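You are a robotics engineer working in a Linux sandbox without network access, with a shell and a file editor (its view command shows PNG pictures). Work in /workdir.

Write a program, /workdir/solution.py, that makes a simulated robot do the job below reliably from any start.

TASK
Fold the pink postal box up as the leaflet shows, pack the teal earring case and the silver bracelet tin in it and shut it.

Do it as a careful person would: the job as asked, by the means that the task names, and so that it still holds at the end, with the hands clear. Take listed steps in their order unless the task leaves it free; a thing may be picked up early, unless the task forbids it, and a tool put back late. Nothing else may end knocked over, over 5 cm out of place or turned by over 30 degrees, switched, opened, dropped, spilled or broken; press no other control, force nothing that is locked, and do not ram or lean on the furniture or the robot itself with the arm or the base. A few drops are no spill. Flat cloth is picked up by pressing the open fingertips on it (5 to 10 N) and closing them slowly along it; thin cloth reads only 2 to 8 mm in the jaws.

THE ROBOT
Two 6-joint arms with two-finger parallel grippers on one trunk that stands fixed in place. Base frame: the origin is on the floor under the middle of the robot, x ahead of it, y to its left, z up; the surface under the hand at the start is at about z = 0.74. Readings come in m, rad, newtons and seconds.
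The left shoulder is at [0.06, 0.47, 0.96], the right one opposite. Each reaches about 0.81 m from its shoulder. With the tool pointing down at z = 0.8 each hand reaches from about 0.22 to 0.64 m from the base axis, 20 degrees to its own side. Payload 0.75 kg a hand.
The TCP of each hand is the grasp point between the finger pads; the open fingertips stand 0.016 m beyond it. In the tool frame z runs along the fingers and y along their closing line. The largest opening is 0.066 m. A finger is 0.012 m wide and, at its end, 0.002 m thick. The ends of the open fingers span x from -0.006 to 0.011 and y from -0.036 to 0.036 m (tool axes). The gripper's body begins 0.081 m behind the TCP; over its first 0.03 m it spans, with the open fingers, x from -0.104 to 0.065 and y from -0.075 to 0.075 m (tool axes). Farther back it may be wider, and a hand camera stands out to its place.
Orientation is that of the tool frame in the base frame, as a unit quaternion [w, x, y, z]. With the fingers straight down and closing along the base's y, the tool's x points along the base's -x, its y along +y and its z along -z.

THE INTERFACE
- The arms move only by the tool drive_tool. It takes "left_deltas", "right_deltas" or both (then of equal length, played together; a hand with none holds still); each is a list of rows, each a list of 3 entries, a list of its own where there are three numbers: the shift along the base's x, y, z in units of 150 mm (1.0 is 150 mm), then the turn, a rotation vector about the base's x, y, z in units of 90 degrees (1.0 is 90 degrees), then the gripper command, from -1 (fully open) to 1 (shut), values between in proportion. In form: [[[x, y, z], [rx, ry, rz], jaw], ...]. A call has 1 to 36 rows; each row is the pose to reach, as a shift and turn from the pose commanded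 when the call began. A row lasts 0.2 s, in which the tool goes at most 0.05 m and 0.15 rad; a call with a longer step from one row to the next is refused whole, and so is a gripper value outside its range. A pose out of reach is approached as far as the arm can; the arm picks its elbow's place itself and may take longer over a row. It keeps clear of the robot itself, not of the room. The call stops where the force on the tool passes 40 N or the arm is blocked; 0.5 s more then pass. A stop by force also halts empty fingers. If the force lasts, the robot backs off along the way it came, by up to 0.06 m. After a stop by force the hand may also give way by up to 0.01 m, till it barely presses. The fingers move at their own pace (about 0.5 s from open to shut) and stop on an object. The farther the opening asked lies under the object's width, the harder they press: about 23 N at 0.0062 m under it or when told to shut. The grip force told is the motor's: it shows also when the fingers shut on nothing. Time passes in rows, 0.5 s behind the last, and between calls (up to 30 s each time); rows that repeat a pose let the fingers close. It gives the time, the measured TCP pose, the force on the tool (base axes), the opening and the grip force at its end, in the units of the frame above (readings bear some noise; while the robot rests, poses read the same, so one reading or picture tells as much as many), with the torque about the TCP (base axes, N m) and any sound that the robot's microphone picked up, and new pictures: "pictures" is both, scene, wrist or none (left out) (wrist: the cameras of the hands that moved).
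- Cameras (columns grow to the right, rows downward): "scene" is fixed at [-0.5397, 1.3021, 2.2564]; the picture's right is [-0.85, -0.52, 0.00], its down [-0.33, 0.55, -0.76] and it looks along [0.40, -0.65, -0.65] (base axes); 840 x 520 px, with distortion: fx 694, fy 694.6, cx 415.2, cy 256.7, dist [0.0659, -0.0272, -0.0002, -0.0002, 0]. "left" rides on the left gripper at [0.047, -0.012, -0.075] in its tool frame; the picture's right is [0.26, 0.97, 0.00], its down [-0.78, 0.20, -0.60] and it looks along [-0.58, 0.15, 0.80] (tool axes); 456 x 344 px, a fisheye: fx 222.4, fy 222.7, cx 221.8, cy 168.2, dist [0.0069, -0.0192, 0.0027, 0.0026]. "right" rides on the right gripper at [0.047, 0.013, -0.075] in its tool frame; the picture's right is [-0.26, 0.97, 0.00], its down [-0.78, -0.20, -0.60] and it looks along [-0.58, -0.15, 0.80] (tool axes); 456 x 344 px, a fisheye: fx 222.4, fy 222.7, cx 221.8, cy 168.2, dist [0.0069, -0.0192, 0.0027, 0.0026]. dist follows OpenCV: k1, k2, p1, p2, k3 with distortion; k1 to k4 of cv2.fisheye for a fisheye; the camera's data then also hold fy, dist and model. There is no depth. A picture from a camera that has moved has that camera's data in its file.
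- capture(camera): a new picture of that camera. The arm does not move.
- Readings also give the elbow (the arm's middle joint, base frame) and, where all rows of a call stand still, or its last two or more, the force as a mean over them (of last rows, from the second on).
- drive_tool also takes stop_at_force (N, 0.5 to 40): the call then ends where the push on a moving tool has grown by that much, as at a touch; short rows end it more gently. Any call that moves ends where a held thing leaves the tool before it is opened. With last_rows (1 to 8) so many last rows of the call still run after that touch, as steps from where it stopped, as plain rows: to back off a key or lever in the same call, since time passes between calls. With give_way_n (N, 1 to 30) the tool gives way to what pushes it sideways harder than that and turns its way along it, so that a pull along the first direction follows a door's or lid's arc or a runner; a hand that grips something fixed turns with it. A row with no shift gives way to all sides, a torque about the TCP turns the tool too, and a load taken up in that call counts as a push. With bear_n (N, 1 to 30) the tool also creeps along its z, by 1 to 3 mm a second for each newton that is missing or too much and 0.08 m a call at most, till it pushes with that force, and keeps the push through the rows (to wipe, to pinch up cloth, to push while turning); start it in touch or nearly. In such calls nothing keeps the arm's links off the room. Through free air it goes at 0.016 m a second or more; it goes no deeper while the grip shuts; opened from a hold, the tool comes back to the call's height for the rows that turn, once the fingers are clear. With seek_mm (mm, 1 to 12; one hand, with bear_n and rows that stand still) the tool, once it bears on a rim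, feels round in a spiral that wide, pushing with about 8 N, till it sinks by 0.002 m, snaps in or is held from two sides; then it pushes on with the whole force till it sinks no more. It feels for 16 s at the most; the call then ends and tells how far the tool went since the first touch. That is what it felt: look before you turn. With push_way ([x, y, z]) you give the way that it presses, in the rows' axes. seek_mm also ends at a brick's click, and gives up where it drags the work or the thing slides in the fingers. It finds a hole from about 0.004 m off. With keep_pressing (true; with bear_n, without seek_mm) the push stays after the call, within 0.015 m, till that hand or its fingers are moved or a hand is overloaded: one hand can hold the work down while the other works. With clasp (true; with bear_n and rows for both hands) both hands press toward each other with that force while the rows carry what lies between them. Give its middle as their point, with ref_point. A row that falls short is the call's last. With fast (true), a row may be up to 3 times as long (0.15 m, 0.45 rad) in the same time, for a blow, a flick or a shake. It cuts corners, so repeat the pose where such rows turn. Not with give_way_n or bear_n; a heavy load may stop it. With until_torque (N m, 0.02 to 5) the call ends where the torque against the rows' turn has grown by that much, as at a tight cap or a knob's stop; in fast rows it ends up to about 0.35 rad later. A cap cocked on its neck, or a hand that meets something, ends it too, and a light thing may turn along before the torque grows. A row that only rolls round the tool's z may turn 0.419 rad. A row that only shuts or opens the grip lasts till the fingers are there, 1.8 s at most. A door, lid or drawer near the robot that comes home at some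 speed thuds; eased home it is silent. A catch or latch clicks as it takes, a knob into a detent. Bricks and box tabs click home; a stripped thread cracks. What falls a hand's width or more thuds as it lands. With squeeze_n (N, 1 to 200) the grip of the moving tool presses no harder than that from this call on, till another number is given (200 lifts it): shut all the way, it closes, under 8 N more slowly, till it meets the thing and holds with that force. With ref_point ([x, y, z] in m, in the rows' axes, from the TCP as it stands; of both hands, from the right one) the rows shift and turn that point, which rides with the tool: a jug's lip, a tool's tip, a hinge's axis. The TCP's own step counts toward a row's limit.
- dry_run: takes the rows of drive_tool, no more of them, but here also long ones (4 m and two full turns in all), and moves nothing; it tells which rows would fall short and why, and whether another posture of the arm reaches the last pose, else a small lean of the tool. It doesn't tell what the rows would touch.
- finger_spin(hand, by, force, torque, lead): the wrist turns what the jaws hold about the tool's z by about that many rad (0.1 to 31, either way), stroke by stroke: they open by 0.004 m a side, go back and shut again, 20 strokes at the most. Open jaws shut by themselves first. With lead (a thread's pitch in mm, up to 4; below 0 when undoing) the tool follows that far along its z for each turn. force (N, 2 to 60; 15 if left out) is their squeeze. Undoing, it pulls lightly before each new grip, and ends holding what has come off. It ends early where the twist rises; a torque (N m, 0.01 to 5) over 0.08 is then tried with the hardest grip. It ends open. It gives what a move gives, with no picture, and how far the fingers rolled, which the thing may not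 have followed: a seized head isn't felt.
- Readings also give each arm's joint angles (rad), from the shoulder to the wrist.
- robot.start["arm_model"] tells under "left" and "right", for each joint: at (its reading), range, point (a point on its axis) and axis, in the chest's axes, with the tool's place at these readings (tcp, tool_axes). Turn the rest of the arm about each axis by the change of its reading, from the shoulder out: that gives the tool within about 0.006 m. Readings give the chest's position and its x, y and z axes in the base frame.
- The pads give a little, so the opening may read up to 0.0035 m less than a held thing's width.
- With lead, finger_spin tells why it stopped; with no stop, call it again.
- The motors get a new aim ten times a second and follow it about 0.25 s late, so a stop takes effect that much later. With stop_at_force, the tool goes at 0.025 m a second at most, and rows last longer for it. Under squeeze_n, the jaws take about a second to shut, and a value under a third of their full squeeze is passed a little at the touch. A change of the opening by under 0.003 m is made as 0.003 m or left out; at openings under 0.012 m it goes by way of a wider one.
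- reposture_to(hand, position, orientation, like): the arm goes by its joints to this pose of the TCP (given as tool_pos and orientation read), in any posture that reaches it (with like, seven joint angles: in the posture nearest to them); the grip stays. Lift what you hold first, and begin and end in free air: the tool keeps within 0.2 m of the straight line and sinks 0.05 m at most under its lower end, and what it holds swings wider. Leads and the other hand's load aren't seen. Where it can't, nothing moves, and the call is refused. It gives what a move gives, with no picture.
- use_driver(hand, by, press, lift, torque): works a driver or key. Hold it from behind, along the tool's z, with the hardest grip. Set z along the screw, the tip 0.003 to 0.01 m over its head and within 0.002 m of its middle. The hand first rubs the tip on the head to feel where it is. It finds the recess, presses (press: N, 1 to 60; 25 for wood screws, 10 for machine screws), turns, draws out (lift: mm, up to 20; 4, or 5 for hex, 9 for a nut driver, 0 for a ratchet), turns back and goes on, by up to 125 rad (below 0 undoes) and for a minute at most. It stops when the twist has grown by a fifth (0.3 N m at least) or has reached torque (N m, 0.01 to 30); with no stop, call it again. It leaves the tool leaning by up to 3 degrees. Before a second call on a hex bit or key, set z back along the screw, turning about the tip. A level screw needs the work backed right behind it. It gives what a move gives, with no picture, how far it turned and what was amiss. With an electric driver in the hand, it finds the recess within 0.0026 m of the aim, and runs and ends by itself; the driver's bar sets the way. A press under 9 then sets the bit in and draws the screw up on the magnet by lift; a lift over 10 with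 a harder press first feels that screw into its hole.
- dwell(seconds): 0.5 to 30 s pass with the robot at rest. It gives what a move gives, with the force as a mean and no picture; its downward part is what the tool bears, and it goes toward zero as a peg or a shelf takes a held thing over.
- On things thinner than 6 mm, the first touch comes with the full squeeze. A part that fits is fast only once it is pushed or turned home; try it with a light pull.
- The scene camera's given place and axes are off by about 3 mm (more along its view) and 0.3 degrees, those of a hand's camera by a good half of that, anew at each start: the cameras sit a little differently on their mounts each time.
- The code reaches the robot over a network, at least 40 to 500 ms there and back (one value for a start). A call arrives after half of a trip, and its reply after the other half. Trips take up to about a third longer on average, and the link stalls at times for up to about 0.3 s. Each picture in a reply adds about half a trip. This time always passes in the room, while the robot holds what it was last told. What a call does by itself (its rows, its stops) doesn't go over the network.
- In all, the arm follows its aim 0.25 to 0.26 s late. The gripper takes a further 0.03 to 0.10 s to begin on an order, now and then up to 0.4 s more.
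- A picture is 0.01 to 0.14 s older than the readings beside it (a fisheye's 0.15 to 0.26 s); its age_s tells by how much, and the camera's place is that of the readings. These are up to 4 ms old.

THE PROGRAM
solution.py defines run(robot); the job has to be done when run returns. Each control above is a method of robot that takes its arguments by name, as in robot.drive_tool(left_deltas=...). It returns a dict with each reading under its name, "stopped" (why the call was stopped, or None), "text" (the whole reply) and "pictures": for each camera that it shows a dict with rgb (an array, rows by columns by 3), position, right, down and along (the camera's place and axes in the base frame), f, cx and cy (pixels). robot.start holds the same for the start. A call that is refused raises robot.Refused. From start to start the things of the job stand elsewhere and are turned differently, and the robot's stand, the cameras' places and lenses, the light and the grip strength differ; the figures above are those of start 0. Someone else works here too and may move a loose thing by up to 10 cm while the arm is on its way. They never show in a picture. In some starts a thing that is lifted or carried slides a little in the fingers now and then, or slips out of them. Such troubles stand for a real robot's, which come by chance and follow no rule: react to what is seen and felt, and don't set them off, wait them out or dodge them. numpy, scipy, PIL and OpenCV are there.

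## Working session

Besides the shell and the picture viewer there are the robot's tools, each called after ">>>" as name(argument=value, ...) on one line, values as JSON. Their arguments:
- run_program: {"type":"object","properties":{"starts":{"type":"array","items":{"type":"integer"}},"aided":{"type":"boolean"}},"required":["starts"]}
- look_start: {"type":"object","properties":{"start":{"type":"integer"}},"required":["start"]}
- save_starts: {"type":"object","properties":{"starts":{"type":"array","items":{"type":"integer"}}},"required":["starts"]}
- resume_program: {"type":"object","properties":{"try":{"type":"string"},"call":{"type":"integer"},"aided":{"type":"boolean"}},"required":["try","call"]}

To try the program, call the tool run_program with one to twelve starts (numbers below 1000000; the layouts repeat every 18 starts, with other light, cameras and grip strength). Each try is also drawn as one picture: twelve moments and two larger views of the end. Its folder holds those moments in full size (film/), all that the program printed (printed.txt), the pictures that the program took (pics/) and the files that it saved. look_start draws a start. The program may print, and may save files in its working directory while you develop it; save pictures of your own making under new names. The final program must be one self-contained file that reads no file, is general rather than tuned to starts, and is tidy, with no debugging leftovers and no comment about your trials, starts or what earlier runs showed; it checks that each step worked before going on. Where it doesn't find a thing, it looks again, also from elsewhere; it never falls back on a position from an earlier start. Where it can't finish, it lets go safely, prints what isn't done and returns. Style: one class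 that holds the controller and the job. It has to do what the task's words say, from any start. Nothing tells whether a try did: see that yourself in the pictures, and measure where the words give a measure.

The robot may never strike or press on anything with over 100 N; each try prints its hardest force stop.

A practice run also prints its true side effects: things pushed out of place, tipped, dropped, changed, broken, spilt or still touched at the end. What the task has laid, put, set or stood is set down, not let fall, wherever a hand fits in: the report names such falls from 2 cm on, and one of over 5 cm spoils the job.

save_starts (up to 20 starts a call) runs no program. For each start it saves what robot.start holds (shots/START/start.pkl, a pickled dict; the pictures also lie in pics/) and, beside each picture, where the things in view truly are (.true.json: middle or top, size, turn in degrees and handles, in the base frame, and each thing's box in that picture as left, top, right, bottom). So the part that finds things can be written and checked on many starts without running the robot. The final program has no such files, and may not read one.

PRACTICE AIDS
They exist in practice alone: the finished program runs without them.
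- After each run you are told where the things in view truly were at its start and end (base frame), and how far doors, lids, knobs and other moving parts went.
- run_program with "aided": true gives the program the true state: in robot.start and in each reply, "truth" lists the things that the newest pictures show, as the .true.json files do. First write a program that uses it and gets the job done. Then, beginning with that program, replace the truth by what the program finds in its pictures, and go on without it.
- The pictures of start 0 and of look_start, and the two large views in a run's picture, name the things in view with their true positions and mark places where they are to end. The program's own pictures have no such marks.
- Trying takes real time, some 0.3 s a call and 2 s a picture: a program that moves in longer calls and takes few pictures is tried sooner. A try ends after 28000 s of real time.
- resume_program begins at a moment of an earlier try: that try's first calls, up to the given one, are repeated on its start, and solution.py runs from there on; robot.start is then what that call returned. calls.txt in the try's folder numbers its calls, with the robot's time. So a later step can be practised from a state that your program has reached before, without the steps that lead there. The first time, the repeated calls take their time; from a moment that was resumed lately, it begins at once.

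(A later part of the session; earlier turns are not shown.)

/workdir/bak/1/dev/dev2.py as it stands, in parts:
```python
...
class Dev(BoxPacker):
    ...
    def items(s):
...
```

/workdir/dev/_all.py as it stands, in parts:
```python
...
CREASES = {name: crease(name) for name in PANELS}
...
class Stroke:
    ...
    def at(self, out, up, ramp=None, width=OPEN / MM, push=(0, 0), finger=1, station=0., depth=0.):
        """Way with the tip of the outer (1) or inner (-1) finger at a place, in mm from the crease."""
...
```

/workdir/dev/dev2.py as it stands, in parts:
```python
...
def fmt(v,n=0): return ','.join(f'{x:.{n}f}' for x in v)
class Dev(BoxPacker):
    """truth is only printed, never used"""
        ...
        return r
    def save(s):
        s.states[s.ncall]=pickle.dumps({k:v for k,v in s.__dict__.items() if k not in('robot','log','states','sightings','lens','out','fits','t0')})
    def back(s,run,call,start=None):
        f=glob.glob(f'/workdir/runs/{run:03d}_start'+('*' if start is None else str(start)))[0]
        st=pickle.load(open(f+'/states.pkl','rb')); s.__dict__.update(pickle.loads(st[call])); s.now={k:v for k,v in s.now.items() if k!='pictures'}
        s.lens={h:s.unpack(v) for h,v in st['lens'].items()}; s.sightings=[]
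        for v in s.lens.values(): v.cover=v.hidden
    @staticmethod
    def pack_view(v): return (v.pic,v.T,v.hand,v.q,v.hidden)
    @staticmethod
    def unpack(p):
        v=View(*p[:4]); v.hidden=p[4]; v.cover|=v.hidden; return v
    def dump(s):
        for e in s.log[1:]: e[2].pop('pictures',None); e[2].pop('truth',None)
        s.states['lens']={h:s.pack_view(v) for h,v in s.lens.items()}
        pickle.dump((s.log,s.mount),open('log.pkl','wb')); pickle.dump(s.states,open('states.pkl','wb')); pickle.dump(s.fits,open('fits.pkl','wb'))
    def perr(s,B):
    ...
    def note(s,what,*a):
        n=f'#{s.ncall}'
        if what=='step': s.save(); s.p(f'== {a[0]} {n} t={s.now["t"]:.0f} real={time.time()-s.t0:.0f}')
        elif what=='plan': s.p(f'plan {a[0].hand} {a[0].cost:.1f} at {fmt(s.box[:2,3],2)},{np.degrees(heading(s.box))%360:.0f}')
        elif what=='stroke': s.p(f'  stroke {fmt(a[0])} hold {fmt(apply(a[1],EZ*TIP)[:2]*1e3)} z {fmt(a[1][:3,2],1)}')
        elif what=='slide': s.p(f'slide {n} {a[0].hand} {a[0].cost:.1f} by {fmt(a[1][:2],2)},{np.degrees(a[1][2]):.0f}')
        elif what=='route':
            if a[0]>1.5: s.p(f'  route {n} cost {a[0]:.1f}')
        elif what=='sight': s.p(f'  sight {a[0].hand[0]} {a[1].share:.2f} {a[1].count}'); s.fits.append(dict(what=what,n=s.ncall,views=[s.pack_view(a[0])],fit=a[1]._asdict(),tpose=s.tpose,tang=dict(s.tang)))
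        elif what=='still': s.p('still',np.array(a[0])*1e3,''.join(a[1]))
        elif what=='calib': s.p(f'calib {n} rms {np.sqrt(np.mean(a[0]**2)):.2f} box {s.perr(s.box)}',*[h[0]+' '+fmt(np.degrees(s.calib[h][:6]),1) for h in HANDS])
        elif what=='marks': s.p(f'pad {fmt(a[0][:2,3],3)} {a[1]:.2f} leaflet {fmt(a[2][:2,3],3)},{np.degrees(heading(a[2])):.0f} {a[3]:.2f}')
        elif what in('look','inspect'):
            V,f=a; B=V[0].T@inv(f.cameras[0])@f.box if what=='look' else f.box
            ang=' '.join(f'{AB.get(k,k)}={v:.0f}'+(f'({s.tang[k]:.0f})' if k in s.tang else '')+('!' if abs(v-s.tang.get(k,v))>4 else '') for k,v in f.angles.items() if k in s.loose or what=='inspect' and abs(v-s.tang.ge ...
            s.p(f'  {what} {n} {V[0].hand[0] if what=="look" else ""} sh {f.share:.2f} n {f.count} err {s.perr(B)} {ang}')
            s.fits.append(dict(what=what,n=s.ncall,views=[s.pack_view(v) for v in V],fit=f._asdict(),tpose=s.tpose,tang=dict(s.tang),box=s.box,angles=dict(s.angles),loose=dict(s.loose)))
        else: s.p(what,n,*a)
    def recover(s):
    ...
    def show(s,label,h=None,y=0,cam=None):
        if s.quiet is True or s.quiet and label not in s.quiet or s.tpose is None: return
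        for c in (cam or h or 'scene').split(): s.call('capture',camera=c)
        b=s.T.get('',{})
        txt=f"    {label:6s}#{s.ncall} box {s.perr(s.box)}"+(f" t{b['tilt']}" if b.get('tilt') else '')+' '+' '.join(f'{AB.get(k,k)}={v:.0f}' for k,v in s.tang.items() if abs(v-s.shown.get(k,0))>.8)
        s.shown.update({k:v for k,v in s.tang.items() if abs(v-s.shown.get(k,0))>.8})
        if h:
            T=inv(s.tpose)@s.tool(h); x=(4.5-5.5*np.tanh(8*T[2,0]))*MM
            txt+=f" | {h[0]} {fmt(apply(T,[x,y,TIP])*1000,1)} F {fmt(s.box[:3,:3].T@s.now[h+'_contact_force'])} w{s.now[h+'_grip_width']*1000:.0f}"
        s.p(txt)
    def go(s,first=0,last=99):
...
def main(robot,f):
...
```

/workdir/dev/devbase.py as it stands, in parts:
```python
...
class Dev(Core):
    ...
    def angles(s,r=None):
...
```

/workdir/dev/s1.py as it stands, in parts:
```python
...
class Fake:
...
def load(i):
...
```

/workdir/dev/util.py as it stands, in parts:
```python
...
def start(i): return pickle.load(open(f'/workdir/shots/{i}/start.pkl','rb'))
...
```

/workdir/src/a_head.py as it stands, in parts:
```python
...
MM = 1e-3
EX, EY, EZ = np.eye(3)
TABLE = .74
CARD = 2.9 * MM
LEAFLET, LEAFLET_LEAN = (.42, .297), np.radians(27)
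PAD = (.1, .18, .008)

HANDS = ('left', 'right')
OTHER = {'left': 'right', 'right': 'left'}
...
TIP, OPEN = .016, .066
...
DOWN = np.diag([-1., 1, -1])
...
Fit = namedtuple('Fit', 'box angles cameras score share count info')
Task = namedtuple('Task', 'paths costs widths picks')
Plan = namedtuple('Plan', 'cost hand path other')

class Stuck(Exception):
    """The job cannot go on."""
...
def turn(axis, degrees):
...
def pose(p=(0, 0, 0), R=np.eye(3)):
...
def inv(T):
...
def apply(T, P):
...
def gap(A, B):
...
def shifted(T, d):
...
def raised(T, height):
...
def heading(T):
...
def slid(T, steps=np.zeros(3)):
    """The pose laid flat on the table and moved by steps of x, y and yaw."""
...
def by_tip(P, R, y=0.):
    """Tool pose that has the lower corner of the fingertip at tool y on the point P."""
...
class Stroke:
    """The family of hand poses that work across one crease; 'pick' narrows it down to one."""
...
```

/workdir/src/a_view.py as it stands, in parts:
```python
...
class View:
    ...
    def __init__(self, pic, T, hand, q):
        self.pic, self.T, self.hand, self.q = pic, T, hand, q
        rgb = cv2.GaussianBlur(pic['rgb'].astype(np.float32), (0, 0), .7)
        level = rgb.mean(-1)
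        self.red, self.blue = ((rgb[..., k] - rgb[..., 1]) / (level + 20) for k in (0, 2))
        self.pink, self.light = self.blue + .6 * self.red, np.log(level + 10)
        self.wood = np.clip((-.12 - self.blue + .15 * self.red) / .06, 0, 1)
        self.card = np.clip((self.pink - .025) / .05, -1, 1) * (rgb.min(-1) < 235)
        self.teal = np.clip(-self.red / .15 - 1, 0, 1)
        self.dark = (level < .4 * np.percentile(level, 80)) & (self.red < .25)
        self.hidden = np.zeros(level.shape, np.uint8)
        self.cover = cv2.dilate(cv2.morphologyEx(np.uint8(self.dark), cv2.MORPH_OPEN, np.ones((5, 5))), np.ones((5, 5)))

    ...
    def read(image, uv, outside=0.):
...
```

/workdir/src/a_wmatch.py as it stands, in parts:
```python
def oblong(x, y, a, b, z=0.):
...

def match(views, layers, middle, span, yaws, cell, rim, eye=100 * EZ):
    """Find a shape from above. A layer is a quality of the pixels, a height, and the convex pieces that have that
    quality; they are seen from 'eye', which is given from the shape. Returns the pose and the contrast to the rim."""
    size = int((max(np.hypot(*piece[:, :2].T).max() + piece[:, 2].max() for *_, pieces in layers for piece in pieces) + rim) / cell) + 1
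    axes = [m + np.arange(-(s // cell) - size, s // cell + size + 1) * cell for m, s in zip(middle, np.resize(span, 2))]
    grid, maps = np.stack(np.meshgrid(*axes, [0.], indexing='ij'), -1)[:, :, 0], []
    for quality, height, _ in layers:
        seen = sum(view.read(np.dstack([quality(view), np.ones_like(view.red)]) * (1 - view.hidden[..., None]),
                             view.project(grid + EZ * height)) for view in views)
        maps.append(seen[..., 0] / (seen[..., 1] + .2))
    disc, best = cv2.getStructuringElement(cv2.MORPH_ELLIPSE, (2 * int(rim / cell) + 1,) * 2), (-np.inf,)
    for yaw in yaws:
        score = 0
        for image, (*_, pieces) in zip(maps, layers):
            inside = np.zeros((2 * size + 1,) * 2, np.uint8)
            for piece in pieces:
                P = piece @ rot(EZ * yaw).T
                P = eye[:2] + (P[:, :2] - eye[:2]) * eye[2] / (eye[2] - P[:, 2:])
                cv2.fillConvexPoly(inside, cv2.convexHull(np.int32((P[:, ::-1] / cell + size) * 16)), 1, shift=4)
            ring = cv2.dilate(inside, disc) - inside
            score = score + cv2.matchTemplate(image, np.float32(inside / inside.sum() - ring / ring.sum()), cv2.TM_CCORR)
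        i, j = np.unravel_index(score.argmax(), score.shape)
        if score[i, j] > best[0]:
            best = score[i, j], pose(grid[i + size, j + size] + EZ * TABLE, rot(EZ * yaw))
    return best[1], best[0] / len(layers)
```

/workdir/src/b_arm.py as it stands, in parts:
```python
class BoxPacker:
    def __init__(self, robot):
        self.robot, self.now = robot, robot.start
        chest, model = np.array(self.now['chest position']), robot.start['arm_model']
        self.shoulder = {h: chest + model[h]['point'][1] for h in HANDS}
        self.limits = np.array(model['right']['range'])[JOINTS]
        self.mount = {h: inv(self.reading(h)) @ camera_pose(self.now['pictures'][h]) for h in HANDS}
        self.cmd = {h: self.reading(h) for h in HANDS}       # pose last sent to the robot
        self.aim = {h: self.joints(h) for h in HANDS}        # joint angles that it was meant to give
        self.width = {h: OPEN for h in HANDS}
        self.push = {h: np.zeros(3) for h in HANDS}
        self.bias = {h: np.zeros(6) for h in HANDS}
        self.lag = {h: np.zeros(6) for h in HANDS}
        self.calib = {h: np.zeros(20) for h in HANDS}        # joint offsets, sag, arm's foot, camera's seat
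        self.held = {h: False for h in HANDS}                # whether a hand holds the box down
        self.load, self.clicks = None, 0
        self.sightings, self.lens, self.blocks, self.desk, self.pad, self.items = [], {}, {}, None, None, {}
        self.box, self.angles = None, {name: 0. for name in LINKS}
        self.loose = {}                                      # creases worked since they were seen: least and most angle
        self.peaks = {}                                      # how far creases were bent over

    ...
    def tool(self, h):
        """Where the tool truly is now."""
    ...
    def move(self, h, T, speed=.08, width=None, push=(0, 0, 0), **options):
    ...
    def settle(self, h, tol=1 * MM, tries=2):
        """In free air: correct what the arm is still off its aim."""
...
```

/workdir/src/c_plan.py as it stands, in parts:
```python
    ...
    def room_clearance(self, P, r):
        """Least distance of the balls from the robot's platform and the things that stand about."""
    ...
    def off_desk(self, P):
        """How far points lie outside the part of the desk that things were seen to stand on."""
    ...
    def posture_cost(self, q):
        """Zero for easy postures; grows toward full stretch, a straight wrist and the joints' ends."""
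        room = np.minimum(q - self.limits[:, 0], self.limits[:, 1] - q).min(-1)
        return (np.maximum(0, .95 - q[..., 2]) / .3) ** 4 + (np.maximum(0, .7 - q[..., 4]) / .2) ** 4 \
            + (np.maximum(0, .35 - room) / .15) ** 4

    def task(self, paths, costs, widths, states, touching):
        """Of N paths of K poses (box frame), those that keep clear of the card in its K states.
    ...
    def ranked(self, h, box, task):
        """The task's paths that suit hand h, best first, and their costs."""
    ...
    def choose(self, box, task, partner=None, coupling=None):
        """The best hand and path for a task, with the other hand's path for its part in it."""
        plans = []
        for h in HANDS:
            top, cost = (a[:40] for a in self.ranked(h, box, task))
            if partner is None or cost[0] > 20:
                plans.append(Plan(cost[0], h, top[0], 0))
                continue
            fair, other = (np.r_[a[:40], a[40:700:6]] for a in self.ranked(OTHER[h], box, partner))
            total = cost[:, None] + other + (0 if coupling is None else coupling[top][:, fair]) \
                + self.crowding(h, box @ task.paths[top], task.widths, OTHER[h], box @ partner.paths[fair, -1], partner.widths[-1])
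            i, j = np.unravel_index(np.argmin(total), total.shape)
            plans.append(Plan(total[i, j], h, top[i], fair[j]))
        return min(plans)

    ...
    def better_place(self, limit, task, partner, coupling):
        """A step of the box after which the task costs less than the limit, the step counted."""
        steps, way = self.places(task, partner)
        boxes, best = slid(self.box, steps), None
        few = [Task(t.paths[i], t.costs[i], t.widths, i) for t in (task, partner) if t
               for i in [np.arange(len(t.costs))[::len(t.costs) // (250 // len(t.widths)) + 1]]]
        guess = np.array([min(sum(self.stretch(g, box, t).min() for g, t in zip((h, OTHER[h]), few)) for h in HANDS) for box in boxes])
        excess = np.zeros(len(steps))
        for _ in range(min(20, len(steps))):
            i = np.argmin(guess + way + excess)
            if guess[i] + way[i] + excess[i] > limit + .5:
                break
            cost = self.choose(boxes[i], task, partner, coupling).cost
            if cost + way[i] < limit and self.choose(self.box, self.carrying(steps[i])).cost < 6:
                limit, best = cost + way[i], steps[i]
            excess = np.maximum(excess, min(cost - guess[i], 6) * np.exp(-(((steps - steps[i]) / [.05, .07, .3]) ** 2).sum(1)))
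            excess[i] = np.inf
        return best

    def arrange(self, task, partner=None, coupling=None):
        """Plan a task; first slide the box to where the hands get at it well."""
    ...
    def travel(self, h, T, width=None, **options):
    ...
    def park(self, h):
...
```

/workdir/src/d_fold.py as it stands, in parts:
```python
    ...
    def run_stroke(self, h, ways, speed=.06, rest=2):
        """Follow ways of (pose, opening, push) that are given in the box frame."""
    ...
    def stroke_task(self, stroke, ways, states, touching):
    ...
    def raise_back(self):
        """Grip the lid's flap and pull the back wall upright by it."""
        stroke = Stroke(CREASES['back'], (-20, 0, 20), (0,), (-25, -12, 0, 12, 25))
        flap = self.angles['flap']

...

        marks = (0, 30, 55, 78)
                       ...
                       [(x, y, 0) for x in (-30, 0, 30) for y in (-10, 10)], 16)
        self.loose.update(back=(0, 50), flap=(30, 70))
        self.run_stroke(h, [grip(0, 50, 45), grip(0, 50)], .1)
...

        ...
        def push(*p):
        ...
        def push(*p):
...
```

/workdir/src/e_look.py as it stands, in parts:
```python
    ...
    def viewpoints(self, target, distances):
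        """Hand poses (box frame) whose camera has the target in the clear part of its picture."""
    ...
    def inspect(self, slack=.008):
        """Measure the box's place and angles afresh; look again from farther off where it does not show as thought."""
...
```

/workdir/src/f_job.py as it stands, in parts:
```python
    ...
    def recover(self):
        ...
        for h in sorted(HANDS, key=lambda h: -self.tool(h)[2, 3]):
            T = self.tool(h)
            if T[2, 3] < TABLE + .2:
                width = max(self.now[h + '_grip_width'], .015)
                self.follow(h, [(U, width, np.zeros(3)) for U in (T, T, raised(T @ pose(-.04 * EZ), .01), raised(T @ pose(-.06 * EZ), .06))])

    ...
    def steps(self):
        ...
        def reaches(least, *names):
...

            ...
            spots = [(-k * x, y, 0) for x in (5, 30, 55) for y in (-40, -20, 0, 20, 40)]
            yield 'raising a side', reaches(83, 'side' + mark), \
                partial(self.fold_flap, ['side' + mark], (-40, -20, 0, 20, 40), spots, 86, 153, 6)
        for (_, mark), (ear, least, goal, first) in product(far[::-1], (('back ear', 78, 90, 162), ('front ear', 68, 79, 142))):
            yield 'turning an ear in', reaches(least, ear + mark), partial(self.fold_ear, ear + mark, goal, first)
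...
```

View /workdir/pics/viz.png

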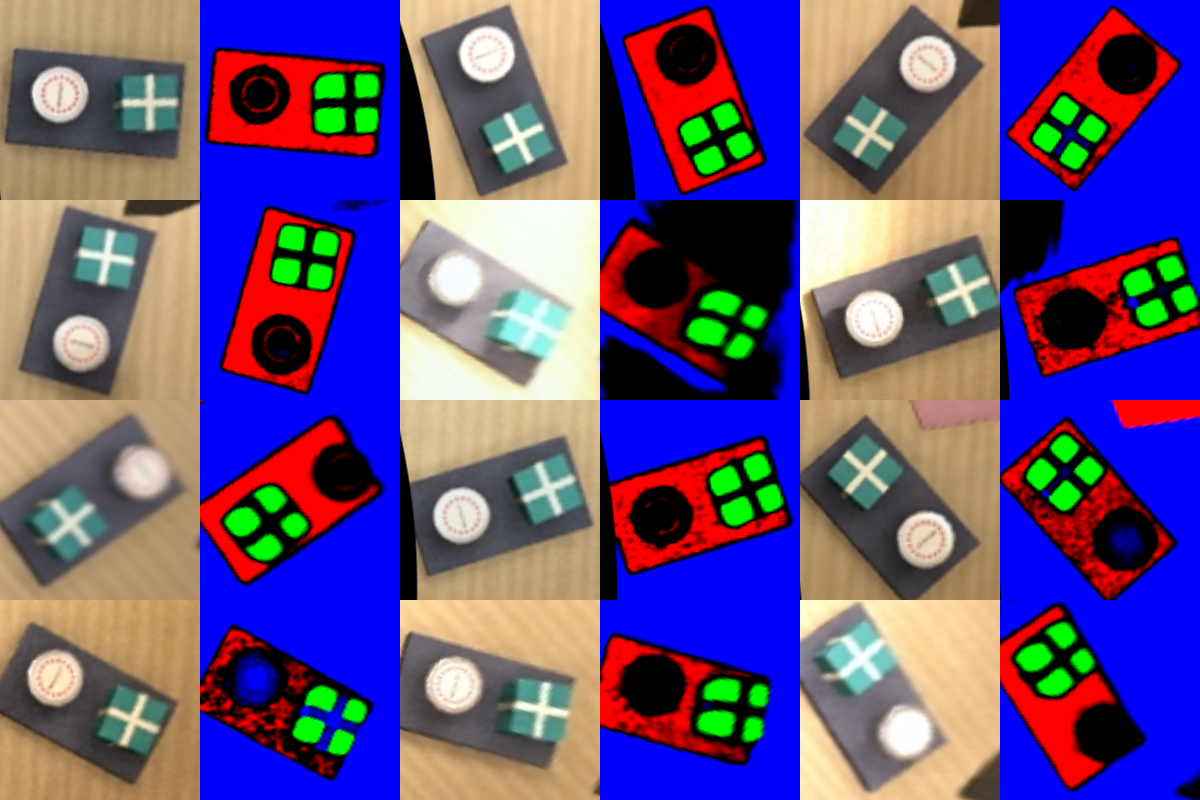

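```bash
cd /workdir; cp -r src bak/3; python - <<'E'
import re
def sub(f,a,b,n=1):
    s=open('src/'+f).read(); assert a in s,(f,a); open('src/'+f,'w').write(s.replace(a,b) if n==0 else s.replace(a,b,n))
sub('a_head.py',"PAD = (.1, .18, .008)\n","PAD = (.1, .18, .008)\nITEM_WIDTH, ITEM_HEIGHT = .056, .018\n")
sub('a_head.py',"Task = namedtuple('Task', 'paths costs widths picks')","Task = namedtuple('Task', 'paths costs widths picks hands', defaults=[HANDS])")
sub('a_view.py',"        self.dark = ","        self.pale = np.log((rgb.min(-1) + 10) / (np.percentile(rgb.min(-1), 65) + 10))\n        self.dark = ")
s=open('src/a_wmatch.py').read()
s=s.replace('''def match(views''','''# The things to be packed, from above: the yaws to try, and qualities of the pixels with the pieces that have them.
CIRCLE = turn(EZ, np.arange(0, 360, 15))[..., 0]
ITEMS = {
    'earring case': (np.arange(0, 90, 2), [
        (lambda view: view.teal, [oblong(x, y, .023, .023) for x, y in product((-.0155, .0155), repeat=2)])]),
    'bracelet tin': ([0], [
        (lambda view: 1.5 * view.pale, [CIRCLE * ITEM_WIDTH / 2]),
        (lambda view: 4 * view.red, [oblong(x, y, .004, .004) for x, y, _ in CIRCLE * .019])])}


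def match(views''')
open('src/a_wmatch.py','w').write(s)
sub('c_plan.py',"""        room = np.minimum(q - self.limits[:, 0], self.limits[:, 1] - q).min(-1)
""","""        room = (np.minimum(q - self.limits[:, 0], self.limits[:, 1] - q) * [1, 2.5, 1, 1, 1, 1]).min(-1)
""")
sub('c_plan.py',"""        plans = []
        for h in HANDS:""","""        plans = []
        for h in task.hands:""")
sub('c_plan.py',"for g, t in zip((h, OTHER[h]), few)) for h in HANDS)","for g, t in zip((h, OTHER[h]), few)) for h in task.hands)")
sub('e_look.py',"""        return best

    def look""","""        rolled = best.angles['top'] + best.angles['inner']       # two creases too close to be told apart
        best.angles.update(top=min(rolled, 90), inner=max(rolled - 90, 0))
        return best

    def look""")
sub('d_fold.py',"self.loose.update(back=(0, 50), flap=(30, 70))","self.loose.update(back=(0, 50), lid=(0, 20), flap=(30, 70))")
sub('f_job.py',"reaches(83, 'side' + mark)","reaches(84, 'side' + mark)")
sub('f_job.py',"spots, 86, 153, 6)","spots, 88, 156, 6)")
sub('f_job.py',"(('back ear', 78, 90, 162), ('front ear', 68, 79, 142))","(('back ear', 78, 90, 162), ('front ear', 78, 85, 159))")
sub('b_arm.py',"self.sightings, self.lens, self.blocks, self.desk, self.pad, self.items = [], {}, {}, None, None, {}",
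 "self.sightings, self.lens, self.blocks, self.desk, self.pad = [], {}, {}, None, None\n        self.items, self.packed = {}, {}                     # poses in the base frame; in the box frame once packed")
s=open('src/d_fold.py').read()
i=s.index("    @staticmethod\n    def lid_push"); open('bak/old_shut.py','w').write(s[i:]); open('src/d_fold.py','w').write(s[:i].rstrip('\n')+'\n')
E
cat > src/e_pack.py <<'E'

    # ---------------------------------------------------------------- packing

    def ground(self, P):
        """Height of what lies under points: the box's floor, the pad or the desk."""
        on = [(np.abs(apply(inv(T), P))[..., :2] < half).all(-1)
              for T, half in ((self.box, (.085, .06)), (self.pad, np.divide(PAD[:2], 2)))]
        return TABLE + np.select(on, (CARD, PAD[2]), 0)

    def locate(self, name, view, span):
        """Take an item's pose from a view, if it shows there."""
        (yaws, looks), T = ITEMS[name], self.items.get(name, self.pad)
        for reach, cell in ((span, .002), (.014, .0008)):
            top = self.ground(T[:3, 3]) + ITEM_HEIGHT
            T, contrast = match([view], [(quality, top, pieces) for quality, pieces in looks], T[:2, 3], reach,
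                                np.radians(yaws), cell, .004)
        self.note('locate', name, view, T, contrast)
        if contrast > .35:
            self.items[name] = raised(T, self.ground(T[:3, 3]) - TABLE)
            self.blocks[name] = self.items[name], -np.r_[ITEM_WIDTH, ITEM_WIDTH, 0] / 2, np.r_[ITEM_WIDTH / 2, ITEM_WIDTH / 2, ITEM_HEIGHT]
        return contrast > .35

    def find(self, name):
        """Look for an item where it was last, then round that place from farther off."""
        last = self.items.get(name, self.pad)[:3, 3]
        for distance, offset in [(.22, 0), (.32, 0)] + [(.28, reach * way) for reach in (.09, .2) for way in CIRCLE[::6]]:
            spots = self.viewpoints(apply(inv(self.box), last + offset), (distance,))
            slant = np.linalg.norm(apply(self.box @ spots.paths[:, 0], self.mount['left'][:3, 3])[:, 0, :2] - (last + offset)[:2], axis=1)
            plan = self.choose(self.box, spots._replace(costs=spots.costs + (3 * slant / distance) ** 2))
            if plan.cost < 12:
                self.travel(plan.hand, self.box @ spots.paths[plan.path, 0], OPEN, pictures='wrist')
                view = self.view(plan.hand)
                if {other: self.locate(other, view, .3) for other in ITEMS if other not in self.packed}[name]:
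                    return
        raise Stuck(f'the {name} is not to be seen')

    def handling(self, places, grips, costs, touching):
        """Task of coming down with each of the grips on each of the places (item poses in the box frame)."""
        T = (places[:, None] @ grips).reshape(-1, 4, 4)
        return self.task(np.stack([raised(T, .07), T], 1), costs.ravel(), np.full(2, OPEN), [{}, {}], touching)

    def free_spots(self, h, name):
        """Item poses on the desk or the pad, near an item and nearer to hand h, and their costs."""
        P = self.items[name][:3, 3] + np.array(list(product(*[np.arange(-.24, .25, .02)] * 2, [0])))
        rim = P[:, None] + .04 * CIRCLE
        P[:, 2] = self.ground(P)
        free = (self.off_desk(rim) == 0).all(1) & (self.ground(rim) == P[:, 2:]).all(1) \
            & (self.room_clearance(rim + .02 * EZ, 0) > .005) & (np.abs(apply(inv(self.box), P) - .1 * EY)[:, :2] > (.14, .22)).any(1)
        P = P[free]
        cost = (np.maximum(0, np.linalg.norm((P - self.shoulder[h])[:, :2], axis=1) - .5) / .07) ** 2
        P, cost = P[np.argsort(cost)[:12]], np.sort(cost)[:12]
        return pose(P[:, None], turn(EZ, np.arange(0, 360, 30))).reshape(-1, 4, 4), np.repeat(cost, 12)

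    def pack(self, name):
        """Set an item down on the box's floor; one that can only be gripped aslant is first fetched nearer."""
        self.blocks.pop('pad', None)
        self.find(name)
        del self.blocks[name]
        lean, ramp = np.array(list(product(range(-50, 51, 10), (0, -7, 7)))).T
        grips = by_tip(EZ * (3 + np.abs(ramp[:, None]) / 2) * MM, turn(EX, ramp) @ DOWN @ turn(EY, lean))
        turns = pose(R=turn(EZ, np.arange(0, 360, 90 if len(ITEMS[name][0]) > 1 else 15)))
        slant = (lean / 40) ** 2 + (ramp / 5) ** 2
        take = self.handling(inv(self.box) @ self.items[name] @ turns, grips, np.zeros((len(turns), len(grips))), .02)
        h = self.choose(self.box, take).hand
        effort = np.full((len(turns), len(grips)), 99.)
        order, cost = self.ranked(h, self.box, take)
        effort.flat[take.picks[order]] = cost
        taken = [T[0, 3] for T in self.packed.values()]
        places = np.array([pose((x, .003, CARD), turn(EZ, yaw)) for yaw in (0, 180)
                           for x in ([np.clip(-np.sign(taken[0]) * .072 + taken[0], -.046, .046)] if taken else (-.036, .036))])
        put = self.handling(places, grips, np.tile(effort.min(0) + slant, (len(places), 1)), .02)._replace(hands=[h])
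        direct = put.costs.min() < 3
        if direct:
            plan = self.arrange(put)
        else:
            places, costs = self.free_spots(h, name)
            if not len(places):
                raise Stuck(f'no room to fetch the {name} to')
            put = self.handling(inv(self.box) @ places, grips, costs[:, None] + effort.min(0) + slant, .02)._replace(hands=[h])
            plan = self.choose(self.box, put)
        k = put.picks[plan.path] % len(grips)
        self.note('pack', h, direct, lean[k], ramp[k], effort.min(0)[k], plan.cost)
        if plan.cost > 20:
            raise Stuck(f'the {name} is out of reach')
        self.park(OTHER[h])
        self.take(h, name, turns[effort[:, k].argmin()] @ grips[k])
        if direct:
            self.travel(h, self.box @ raised(put.paths[plan.path, 1], .1), pictures='wrist')
            self.look(h)
        self.set_down(h, self.box @ put.paths[plan.path, 1])
        if self.locate(name, self.view(h), .03):
            T = inv(self.box) @ self.items[name]
            if (np.abs(T[:2, 3] - (0, .004)) < (.05, .02)).all():
                self.packed[name] = T
                del self.blocks[name]

    def take(self, h, name, grip):
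        """Look at an item from just above it, grip it and lift it."""
        before = self.items[name]
        self.travel(h, raised(before @ grip, .07), OPEN, pictures='wrist')
        seen = self.locate(name, self.view(h), .05)
        self.blocks.pop(name, None)
        off = gap(self.items[name], before)
        off[5] = (off[5] + np.pi / 4) % (np.pi / 2) - np.pi / 4
        if not seen or np.linalg.norm(off[:2]) > .02 or abs(off[5]) > .25:
            raise Stuck(f'the {name} is not where it was')
        T = shifted(before, off) @ grip
        self.move(h, raised(T, .025))
        self.settle(h)
        self.move(h, T, .04)
        self.settle(h, 2 * MM, 1)
        self.move(h, T, .3, 0., rest=5)
        self.show('grip', h)
        if abs(self.now[h + '_grip_width'] - ITEM_WIDTH) > .008:
            raise Stuck(f'the {name} is not in the fingers')
        self.load = Load(h, name, T, grip)
        self.move(h, raised(T, .04))

    def set_down(self, h, T):
        self.travel(h, raised(T, .1 if self.ground(T[:3, 3]) == TABLE + CARD else .04))
        self.move(h, raised(T, .012))
        self.settle(h)
        if self.now[h + '_grip_width'] < ITEM_WIDTH - .012:
            raise Stuck(f'the {self.load.name} has slipped out')
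        self.move(h, T, .02, push=(0, 0, -3))
        self.show('down', h)
        self.items[self.load.name], self.load = T @ inv(self.load.grip), None
        self.move(h, T, .3, OPEN, rest=4)
        self.move(h, raised(T, .11), pictures='wrist')
E
python - <<'E'
def sub(f,a,b):
    s=open('/workdir/'+f).read(); assert a in s,(f,a); open('/workdir/'+f,'w').write(s.replace(a,b,1))
sub('src/a_head.py',"Plan = namedtuple","Load = namedtuple('Load', 'hand name source grip')\nPlan = namedtuple")
sub('dev/dev2.py',"        else: s.p(what,n,*a)","""        elif what=='locate':
            t=s.T.get({'earring case':'teal earring case','bracelet tin':'silver bracelet tin'}[a[0]])
            s.p(f'  locate {n} {a[0][-4:]} {a[3]:.2f} at {fmt(a[2][:2,3],3)}',f"err {fmt((a[2][:2,3]-t['centre'][:2])*1e3)},{(np.degrees(heading(a[2]))-t['yaw']+45)%90-45:.0f}" if t else '')
            s.fits.append(dict(what=what,n=s.ncall,name=a[0],views=[s.pack_view(a[1])],T=a[2],contrast=a[3],truth=t))
        else: s.p(what,n,*a)""")
sub('dev/dev2.py',"s.sightings=[]\n","s.sightings=[]; s.__dict__.setdefault('packed',{})\n")
E
cd dev; cat > i1.py <<'E'
from dev2 import *
import s1
N={'earring case':'teal earring case','bracelet tin':'silver bracelet tin'}
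s=BoxPacker(s1.Fake(__import__('util').start(3))); last=[]
s.note=lambda w,*a: last.__setitem__(slice(None),a)
L=pickle.load(open('layouts.pkl','rb'))
s.box,_,s.pad=L[3]
for p,I in pickle.load(open('/workdir/runs/056_start3/items.pkl','rb')):
    v=Dev.unpack(p); txt=''
    for n in N:
        s.items={}; t=time.time(); s.locate(n,v,.3); d=gap(last[2],I[n[-4:].strip()]); txt+=f' {n[-4:]} {last[3]:.2f} {fmt(d[:2]*1e3,1)} {(np.degrees(d[5])+45)%90-45:.0f} t{time.time()-t:.1f}'
    print(txt)
for i,(V,T) in pickle.load(open('sviews.pkl','rb')).items():
    s.box,_,s.pad=L[i]; txt=f'{i:2d}'
    for n in N:
        txt+=' |'
        for p in V:
            s.items={}; s.locate(n,Dev.unpack(p),.3); d=np.linalg.norm(last[2][:2,3]-T[N[n]]['centre'][:2])
            txt+=f' {last[3]*100:2.0f}'+('*' if d<.025 else ' ')
    print(txt)
E
python i1.py
```

```text
 case 0.71 -5.0,1.0 -0 t0.1  tin 0.69 -4.0,2.0 16 t0.0
 case 0.68 -5.0,1.8 -0 t0.1  tin 0.72 -4.0,2.0 16 t0.0
 case 0.75 -5.0,1.0 -0 t0.1  tin 0.72 -4.8,2.0 16 t0.0
 case 0.51 -5.0,1.8 -0 t0.1  tin 0.81 -4.0,2.0 16 t0.0
 case 0.77 -5.0,1.0 -0 t0.1  tin 0.69 -4.0,1.2 16 t0.0
 case 0.34 -5.0,1.8 -0 t0.1  tin 0.86 -4.0,2.0 16 t0.0
 0 | 16  55* 28* 51*  0  51*  0  57* | 25* 63* 19  56* 10  65* 15  64*
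 1 |  0  61*  0  38*  0  57*  0  63* | 18  56* 18  58* 10  54* 16  57*
 2 |  0  48*  0  55*  0  55*  0  66* | 19  58* 19  50*  8  49* 19  58*
 3 | 28  58*  0  48*  0  53*  0  59* | 18  58* 14  46*  4  48* 16  58*
 4 |  0  40*  0  48*  0  49*  0   0  | 16  25  23  21* 14  23* 11  29 
 5 |  9  55*  0  46*  0  51*  0  55* | 16  55* 16  42* 10  58  12  54*
 6 |  0  31*  0  46*  0  47*  7   0  | 12  19  16  35* 22* 35* 14  31 
 7 | 33* 56*  6  50*  0  51*  0  56* | 17  59* 15  46*  5  53* 15  58*
 8 | 22* 57* 30* 56*  0  57*  0  58* | 23* 59* 19* 49* 10  54* 14  60*
 9 |  1  51* 21  50*  0  51*  0  46* | 26* 56* 20* 55* 10  50* 16  22*
10 |  0  34*  0  49* 15  49*  0   3  | 14  18  15  45* 14  43* 12  30 
11 |  0   2   0  45* 48* 51*  0   2  | 16  23* 21  36  19  31* 15  25 
```

```bash
cd /workdir; cat > src/e_shut.py <<'E'

    # ---------------------------------------------------------------- shutting

    def shut(self):
        """One hand pushes the lid over while the other backs the box and then tucks the flap in behind the front wall."""
        pusher, tucker = Stroke(CREASES['back'], (-20, 0, 20), (0,)), Stroke(CREASES['front'], (-20, 0, 20), (35, 25, 45))

        def on_lid(back, lid, s, ramp, force=0.):
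            a, b = np.radians(back), np.radians(back + lid)
            return pusher.at(58 * np.cos(a) + s * np.cos(b) + 2 * np.sin(b), 58 * np.sin(a) + s * np.sin(b) - 2 * np.cos(b),
                             ramp, 0, (-force * np.sin(b), force * np.cos(b)))

        def on_flap(lid, flap, force=0.):
            a, b = np.radians(90 - lid), np.radians(90 - lid - flap)
            return tucker.at(-123 + 113.3 * np.cos(a) + 38 * np.cos(b) - 3.5 * np.sin(b),
                             58 + 113.3 * np.sin(a) + 38 * np.sin(b) + 3.5 * np.cos(b), None, 0, (force * np.sin(b), -force * np.cos(b)))

        back, lid, flap = (self.angles[name] for name in ('back', 'lid', 'flap'))
        over = [(back - 12, lid, 110, 55), (back - 8, lid, 92, 55)] + [
            (max(b, back), min(max(l, lid), 58), *rest) for b, l, *rest in (
                (45, 0, 80, 55), (60, 2, 55, 55, 1), (75, 4, 48, 55, 2), (90, 6, 46, 50, 4), (91, 25, 46, 45, 8),
                (91, 42, 52, 40, 7), (91, 58, 60, 38, 6))]
        bends = (20, 50, 80, 100)
        plan = self.arrange(
            push := self.stroke_task(pusher, [on_lid(*p) for p in over], [{}] * 2 + [{'back': p[0], 'lid': p[1]} for p in over[2:]], .1),
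            tuck := self.stroke_task(tucker, [tucker.at(3, 51, 15, 0)] + [on_flap(57, a) for a in bends],
                                     [{'back': 90, 'lid': 57, 'flap': max(a, flap)} for a in (0, *bends)], .03))
        h, g = plan.hand, OTHER[plan.hand]
        pusher.pick, tucker.pick = push.picks[plan.path], tuck.picks[plan.other]
        self.note('shut', h, pusher.grid[pusher.pick], tucker.grid[tucker.pick])

        self.travel(g, self.box @ tucker.at(45, 120, 15, 0)[0], OPEN, pictures='wrist')
        self.look(g)
        self.run_stroke(g, [tucker.at(20, 51, 15, 0), tucker.at(3, 51, 15, 0)])
        self.settle(g, 2 * MM)
        self.held[g] = True
        self.travel(h, self.box @ on_lid(*over[0])[0], 0.)
        self.held[g] = False
        self.loose.update(back=(80, 95), lid=(40, 70), flap=(30, 70))
        for p in over:
            self.run_stroke(h, [on_lid(*p)], .08, 1)
            self.show('push', h)
        self.angles.update(back=88., lid=57.)
        self.run_stroke(g, [tucker.at(50, 55, 15, 0), tucker.at(75, 130, 0, 0)])
        lid = 58
        for _ in range(3):
            self.look(g)
            self.show('lid', h)
            short = 146 - self.angles['back'] - self.angles['lid']
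            if abs(short) < 2.5:
                break
            lid += np.clip(short, -8, 8)
            self.run_stroke(h, [on_lid(91, lid, 60, 38, 5)], .04, 3)

        self.loose.update(lid=(55, 75), flap=(90, 110))
        self.run_stroke(g, [on_flap(57, 20), on_flap(57, 50), on_flap(57, 80, 4), on_flap(57, 100, 5)], .05)
        self.angles['flap'] = 98.
        self.run_stroke(g, [tucker.at(-9, 77, None, 0, (-5, 0))], .03)
        self.look(g)
        self.show('low', g)
        self.run_stroke(h, [(on_lid(91, lid + 9, 60, 33)[0], 0., -9 * EZ)], .02, 3)
        for out in np.arange(-11, -26, -2):
            self.look(g)
            self.show('step', g)
            self.show('step', h, cam=g)
            if self.angles['back'] + self.angles['lid'] > 156:
                break
            self.run_stroke(g, [tucker.at(out, 77, None, 0, (-5, 0))], .02)
        self.run_stroke(g, [tucker.at(20, 90, width=0), tucker.at(30, 150, width=0)], .08)
        self.show('out', g)
        self.loose.update(lid=(55, 95), flap=(60, 100))
        for p in ((80, 62, 28), (88, 66, 22), (94, 70, 20)):
            self.run_stroke(h, [(on_lid(91, *p)[0], 0., -9 * EZ)], .04, 4)
            self.show('shut', h, cam=g)
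        self.run_stroke(h, [pusher.at(-70, 85, 20, 0), pusher.at(-50, 160, 20, 0)], .06)
        self.angles.update(lid=92., flap=86.)
E
python - <<'E'
def sub(f,a,b):
    s=open('/workdir/'+f).read(); assert a in s,(f,a); open('/workdir/'+f,'w').write(s.replace(a,b,1))
s=open('/workdir/src/f_job.py').read().rstrip('\n')+'''
        for name in ITEMS:
            yield 'packing the ' + name, partial(self.packed.__contains__, name), partial(self.pack, name)
        yield 'shutting the lid', reaches(170, 'back', 'lid'), self.shut
'''
open('/workdir/src/f_job.py','w').write(s)
sub('src/e_pack.py',"""    def take(self""","""    def take(self""")
sub('src/f_job.py',"""            T = self.tool(h)
            if T[2, 3] < TABLE + .2:""","""            T = self.tool(h)
            if self.load and self.load.hand == h:
                self.put_back()
            elif T[2, 3] < TABLE + .2:""")
s=open('/workdir/src/e_pack.py').read().rstrip('\n')+'''

    def put_back(self):
        """Set what a hand still holds down where it was taken; what has fallen is sought under the hand."""
        h, name, source, grip = self.load
        if self.now[h + '_grip_width'] > ITEM_WIDTH - .012:
            self.move(h, raised(self.tool(h), .03), width=0.)
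            self.set_down(h, source)
        else:
            self.items[name], self.load = slid(self.tool(h) @ inv(grip)), None
            self.move(h, raised(self.tool(h), .08), width=OPEN)
'''
open('/workdir/src/e_pack.py','w').write(s)
E
cat > solution.py <<'E'
import sys; sys.path.insert(0,'/workdir/dev')
from dev2 import *
def job(s):
    s.back(54,498); s.quiet=False
    s.loose.update(back=(0,50),lid=(0,20),flap=(30,70)); s.inspect()
    s.go(13,14)
def run(robot): main(robot,job)
E
```

```text
(no output)
```

>>> resume_program(try="054_start3", call=498, aided=true)

```text
start 3: the program ran to its end; ended at 1419 s after 53 calls; force stops 0; side effects: none; picture: runs/057_start3/film.png
truly, at the start (base frame, m): pink postal box middle [0.387, 0.05, 0.741], turned 160.0 degrees; teal earring case middle [0.391, -0.354, 0.757], turned 170.0 degrees; pink postal box inside top [0.387, 0.048, 0.743], turned 160.0 degrees; silver bracelet tin middle [0.366, -0.441, 0.757], turned 164.0 degrees; pink postal box back wall middle [0.356, -0.035, 0.741], turned to -0.0 degrees (shut 90.0, open 0.0); grey order pad middle [0.378, -0.398, 0.744], turned 164.0 degrees; pink postal box right side middle [0.279, 0.09, 0.741], turned to -0.0 degrees (shut 90.0, open 0.0); pink postal box right back ear middle [0.248, 0.008, 0.741], turned to 0.0 degrees (shut 90.0, open 0.0); pink postal box front wall middle [0.419, 0.135, 0.741], turned to -0.0 degrees (shut 90.0, open 0.0); pink postal box left side middle [0.496, 0.01, 0.741], turned to -0.0 degrees (shut 90.0, open 0.0); pink postal box lid flap middle [0.298, -0.191, 0.741], turned to -0.0 degrees (shut 90.0, open 0.0); pink postal box lid middle [0.326, -0.115, 0.741], turned to -0.0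 degrees (shut 90.0, open 0.0); pink postal box right front ear middle [0.309, 0.172, 0.741], turned to -0.0 degrees (shut 90.0, open 0.0); pink postal box left back ear middle [0.465, -0.072, 0.741], turned to 0.0 degrees (shut 90.0, open 0.0); pink postal box wall top middle [0.43, 0.165, 0.741], turned to -0.0 degrees (shut 90.0, open 0.0); pink postal box left lid wing middle [0.421, -0.154, 0.741], turned to 0.0 degrees (shut 90.0, open 0.0)
truly, at the end (base frame, m): pink postal box middle [0.321, 0.051, 0.741], turned -164.0 degrees; teal earring case middle [0.284, 0.039, 0.752], turned 106.0 degrees; pink postal box inside top [0.321, 0.049, 0.743], turned -164.0 degrees; silver bracelet tin middle [0.353, 0.056, 0.752], turned 0.0 degrees; pink postal box left side middle [0.404, 0.074, 0.771], turned to 89.4 degrees (shut 90.0, open 0.0); pink postal box left front ear middle [0.36, 0.122, 0.771], turned to 89.6 degrees (shut 90.0, open 0.0); pink postal box right side middle [0.237, 0.027, 0.771], turned to 88.7 degrees (shut 90.0, open 0.0); pink postal box wall top middle [0.305, 0.107, 0.8], turned to 81.7 degrees (shut 90.0, open 0.0); pink postal box right front ear middle [0.249, 0.091, 0.771], turned to 89.8 degrees (shut 90.0, open 0.0); pink postal box right back ear middle [0.282, -0.025, 0.771], turned to 82.1 degrees (shut 90.0, open 0.0); pink postal box inner wall middle [0.306, 0.103, 0.772], turned to 97.5 degrees (shut 90.0, open 0.0); pink postal box front wall middle [0.304, 0.11, 0.771], turned to 89.6 degrees (shut 90.0, open 0.0); pink postal box left back ear middle [0.393, 0.007, 0.771], turned to 83.7 degrees (shut 90.0, open 0.0); pink postal box right lid wing middle [0.283, -0.111, 0.82], turned to 95.1 degrees (shut 90.0,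 open 0.0); pink postal box back wall middle [0.344, -0.034, 0.753], turned to 23.6 degrees (shut 90.0, open 0.0); pink postal box lid middle [0.363, -0.1, 0.803], turned to 18.7 degrees (shut 90.0, open 0.0)
truly, parts that move: pink postal box back wall turns from 90 (shut) to 0 (open) degrees: -0 at the start, -0 to 25.5 on the way, 23.6 at the end; pink postal box right side turns from 90 (shut) to 0 (open) degrees: -0 at the start, -0 to 88.7 on the way, 88.7 at the end; pink postal box right back ear turns from 90 (shut) to 0 (open) degrees: 0 at the start, 0 to 84.6 on the way, 82.1 at the end; pink postal box front wall turns from 90 (shut) to 0 (open) degrees: -0 at the start, -0 to 89.6 on the way, 89.6 at the end; pink postal box left side turns from 90 (shut) to 0 (open) degrees: -0 at the start, -0 to 89.4 on the way, 89.4 at the end; pink postal box lid flap turns from 90 (shut) to 0 (open) degrees: -0 at the start, -0 to 41.4 on the way, 41.4 at the end; pink postal box lid turns from 90 (shut) to 0 (open) degrees: -0 at the start, -0 to 18.7 on the way, 18.7 at the end; pink postal box right front ear turns from 90 (shut) to 0 (open) degrees: -0 at the start, -0 to 89.9 on the way, 89.8 at the end
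```

```bash
cd /workdir; cat > d.sh <<'E'
#!/bin/bash
# d.sh RUN [START] : detail of a run
d=$(ls -d /workdir/runs/$(printf %03d $1)_start${2:-*} | head -1); cut -c1-${W:-175} $d/detail.txt; tail -n 6 $d/printed.txt | cut -c1-200
E
chmod +x d.sh; ./d.sh 57
```

```text
  inspect #503  sh 0.85 n 621 err 5,-3,0,0.3 top=90(82)! inner=89(98)! back=23(26) lid=22(18)! flap=39(41) eF+=93(90) eF-=93(90)
== packing the earring case #503 t=1305 real=6
  locate #504 case 0.68 at 0.384,-0.352 err -7,2,0
  locate #504  tin 0.65 at 0.360,-0.438 err -6,3,16
plan right 0.9 at 0.32,0.05,196
pack #504 right True 0 0 0.030650262661649736 0.9424225555698474
  locate #506 case 0.75 at 0.387,-0.353 err -4,1,0
    grip  #513 box 5,-3,0,0.3 back=26 s+=89 eB+=85 front=90 s-=89 flap=41 lid=18 eF+=90 eB-=85 top=82 w-=96 w+=95 inner=98 eF-=90 | r 48.5,401.2,9.9 F 1,0,-1 w52
  look #515 r sh 0.66 n 103 err 6,-4,0,0.7 
    down  #521 box 6,-4,0,0.7  | r 42.7,-1.9,6.7 F 1,1,-0 w52
  locate #523 case 0.70 at 0.279,0.038 err -5,0,0
  inspect #527  sh 0.82 n 567 err 5,-2,0,0.2 top=90(82)! inner=89(98)! lid=21(19) eF+=93(90) eF-=93(90)
== packing the bracelet tin #527 t=1358 real=27
  locate #528  tin 0.65 at 0.362,-0.438 err -4,3,16
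plan right 1.2 at 0.32,0.05,196
pack #528 right True 10 0 0.0 1.2161067797699552
  locate #530  tin 0.80 at 0.361,-0.439 err -5,2,16
    grip  #536 box 5,-2,0,0.2 back=24 eB+=82 lid=19 | r 96.3,480.0,11.0 F 2,-0,-2 w54
  look #539 r sh 0.80 n 171 err 4,-4,-1,0.2 
    down  #545 box 4,-4,-1,0.2  | r -30.4,1.0,4.6 F 9,10,4 w54
  locate #547  tin 0.74 at 0.349,0.059 err -4,3,0
  inspect #551  sh 0.79 n 573 err 5,-2,0,0.3 top=90(82)! inner=89(98)! eF+=93(90) eF-=93(90)
END 551 t 1418.0 real 47
```

```bash
cd /workdir; sed -i 's/        self.move(h, T, .3, OPEN, rest=4)/        self.move(h, T, .3, self.now[h + '"'_grip_width'"'] + .008, rest=4)/' src/e_pack.py; cat > solution.py <<'E'
import sys; sys.path.insert(0,'/workdir/dev')
from dev2 import *
def job(s):
    s.back(57,551); s.quiet=False
    s.shut(); s.inspect(); s.show('end',cam='scene'); s.save(); s.p(s.angles)
def run(robot): main(robot,job)
E
```

```text
(no output)
```

>>> resume_program(try="057_start3", call=551, aided=true)

```text
start 3: the program ran to its end; ended at 1464 s after 32 calls; force stops 0; side effects: post box lid is still touched; picture: runs/058_start3/film.png
truly, at the start (base frame, m): pink postal box middle [0.387, 0.05, 0.741], turned 160.0 degrees; teal earring case middle [0.391, -0.354, 0.757], turned 170.0 degrees; pink postal box inside top [0.387, 0.048, 0.743], turned 160.0 degrees; silver bracelet tin middle [0.366, -0.441, 0.757], turned 164.0 degrees; pink postal box back wall middle [0.356, -0.035, 0.741], turned to -0.0 degrees (shut 90.0, open 0.0); grey order pad middle [0.378, -0.398, 0.744], turned 164.0 degrees; pink postal box right side middle [0.279, 0.09, 0.741], turned to -0.0 degrees (shut 90.0, open 0.0); pink postal box right back ear middle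 [0.248, 0.008, 0.741], turned to 0.0 degrees (shut 90.0, open 0.0); pink postal box front wall middle [0.419, 0.135, 0.741], turned to -0.0 degrees (shut 90.0, open 0.0); pink postal box left side middle [0.496, 0.01, 0.741], turned to -0.0 degrees (shut 90.0, open 0.0); pink postal box lid flap middle [0.298, -0.191, 0.741], turned to -0.0 degrees (shut 90.0, open 0.0); pink postal box lid middle [0.326, -0.115, 0.741], turned to -0.0 degrees (shut 90.0, open 0.0); pink postal box right front ear middle [0.309, 0.172, 0.741], turned to -0.0 degrees (shut 90.0, open 0.0); pink postal box left back ear middle [0.465, -0.072, 0.741], turned to 0.0 degrees (shut 90.0, open 0.0); pink postal box wall top middle [0.43, 0.165, 0.741], turned to -0.0 degrees (shut 90.0, open 0.0); pink postal box left lid wing middle [0.421, -0.154, 0.741], turned to 0.0 degrees (shut 90.0, open 0.0)
truly, at the end (base frame, m): pink postal box lid middle [0.322, 0.033, 0.807], turned to 84.2 degrees (shut 90.0, open 0.0); pink postal box lid flap middle [0.304, 0.106, 0.8], turned to 47.1 degrees (shut 90.0, open 0.0); pink postal box wall top middle [0.306, 0.097, 0.8], turned to 81.8 degrees (shut 90.0, open 0.0); pink postal box front wall middle [0.306, 0.101, 0.771], turned to 89.6 degrees (shut 90.0, open 0.0); pink postal box back wall middle [0.336, -0.02, 0.771], turned to 87.9 degrees (shut 90.0, open 0.0); pink postal box right back ear middle [0.279, -0.03, 0.771], turned to 89.4 degrees (shut 90.0, open 0.0); pink postal box right lid wing middle [0.243, 0.019, 0.787], turned to 94.7 degrees (shut 90.0, open 0.0); pink postal box right side middle [0.236, 0.019, 0.771], turned to 88.7 degrees (shut 90.0, open 0.0); pink postal box left side middle [0.405, 0.062, 0.771], turned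 to 89.2 degrees (shut 90.0, open 0.0); leaflet middle [0.683, -0.132, 0.873], turned -91.0 degrees; grey order pad middle [0.378, -0.398, 0.744], turned 164.0 degrees
truly, parts that move: pink postal box back wall turns from 90 (shut) to 0 (open) degrees: -0 at the start, -0 to 90.4 on the way, 87.9 at the end; pink postal box right side turns from 90 (shut) to 0 (open) degrees: -0 at the start, -0 to 88.7 on the way, 88.7 at the end; pink postal box right back ear turns from 90 (shut) to 0 (open) degrees: 0 at the start, 0 to 90.1 on the way, 89.4 at the end; pink postal box front wall turns from 90 (shut) to 0 (open) degrees: -0 at the start, -0 to 89.7 on the way, 89.6 at the end; pink postal box left side turns from 90 (shut) to 0 (open) degrees: -0 at the start, -0 to 89.4 on the way, 89.2 at the end; pink postal box lid flap turns from 90 (shut) to 0 (open) degrees: -0 at the start, -0 to 93.1 on the way, 47.1 at the end; pink postal box lid turns from 90 (shut) to 0 (open) degrees: -0 at the start, -0 to 84.4 on the way, 84.2 at the end; pink postal box right front ear turns from 90 (shut) to 0 (open) degrees: -0 at the start, -0 to 89.8 on the way, 89.8 at the end
STUCK the box is not where it was
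```

```bash
cd /workdir; ./d.sh 58
```

```text
plan right 0.1 at 0.31,0.05,196
shut #551 right [ 0.  0.  0. -1.] [  0.  35. -15.   1.]
  look #552 l sh 0.89 n 313 err 7,-1,1,0.1 
    push  #558 box 7,-4,1,0.0 eB-=84 | r 7.2,213.0,62.8 F 3,1,3 w0
    push  #560 box 7,-4,1,0.0  | r 9.4,193.4,61.7 F 5,2,3 w0
    push  #562 box 7,-1,1,0.0 t1 back=34 eB+=84 lid=32 | r 7.3,140.8,108.6 F -1,1,-5 w0
    push  #564 box 7,-1,1,-0.1 back=46 eB+=86 lid=41 eB-=86 | r 9.6,103.6,99.7 F 7,4,2 w0
    push  #566 box 7,-1,1,-0.1 back=63 eB+=87 lid=42 eB-=88 | r 7.7,75.3,100.2 F 7,5,2 w0
    push  #568 box 6,-1,1,1.0 back=79 eB+=89 lid=43 eB-=89 | r 7.8,47.2,98.5 F 7,7,2 w0
    push  #570 box 1,-1,1,2.9 back=85 lid=45 | r 8.9,35.6,96.6 F 1,2,-4 w0
    push  #572 box 2,-1,1,2.1 back=90 eB+=90 lid=48 eB-=90 | r 8.1,23.9,93.3 F 7,7,3 w0
    push  #574 box 6,-0,1,1.5 lid=61 | r 7.8,15.9,84.2 F 9,10,5 w0
  look #576 l sh 0.67 n 69 err 8,-1,-0,0.7 back=88(90) lid=58(61) flap=53(41)!
    lid   #577 box 8,-1,-0,0.7  | r 7.8,16.5,84.4 F 6,6,3 w0
  look #580 l sh 0.96 n 28 err 7,-2,1,0.8 back=88(86) lid=58(73)! flap=98(72)!
    low   #581 box 7,-2,1,0.8 back=86 flap=72 lid=73 | l 6.0,-60.0,80.9 F -1,-1,-0 w0
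  look #583 l sh 0.42 n 27 err 5,-5,-0,1.2 back=86(88) lid=72(84)! flap=99(47)!
STUCK 583 the box is not where it was [('shut', 1443), ('look', 1202)]
STUCK the box is not where it was
```

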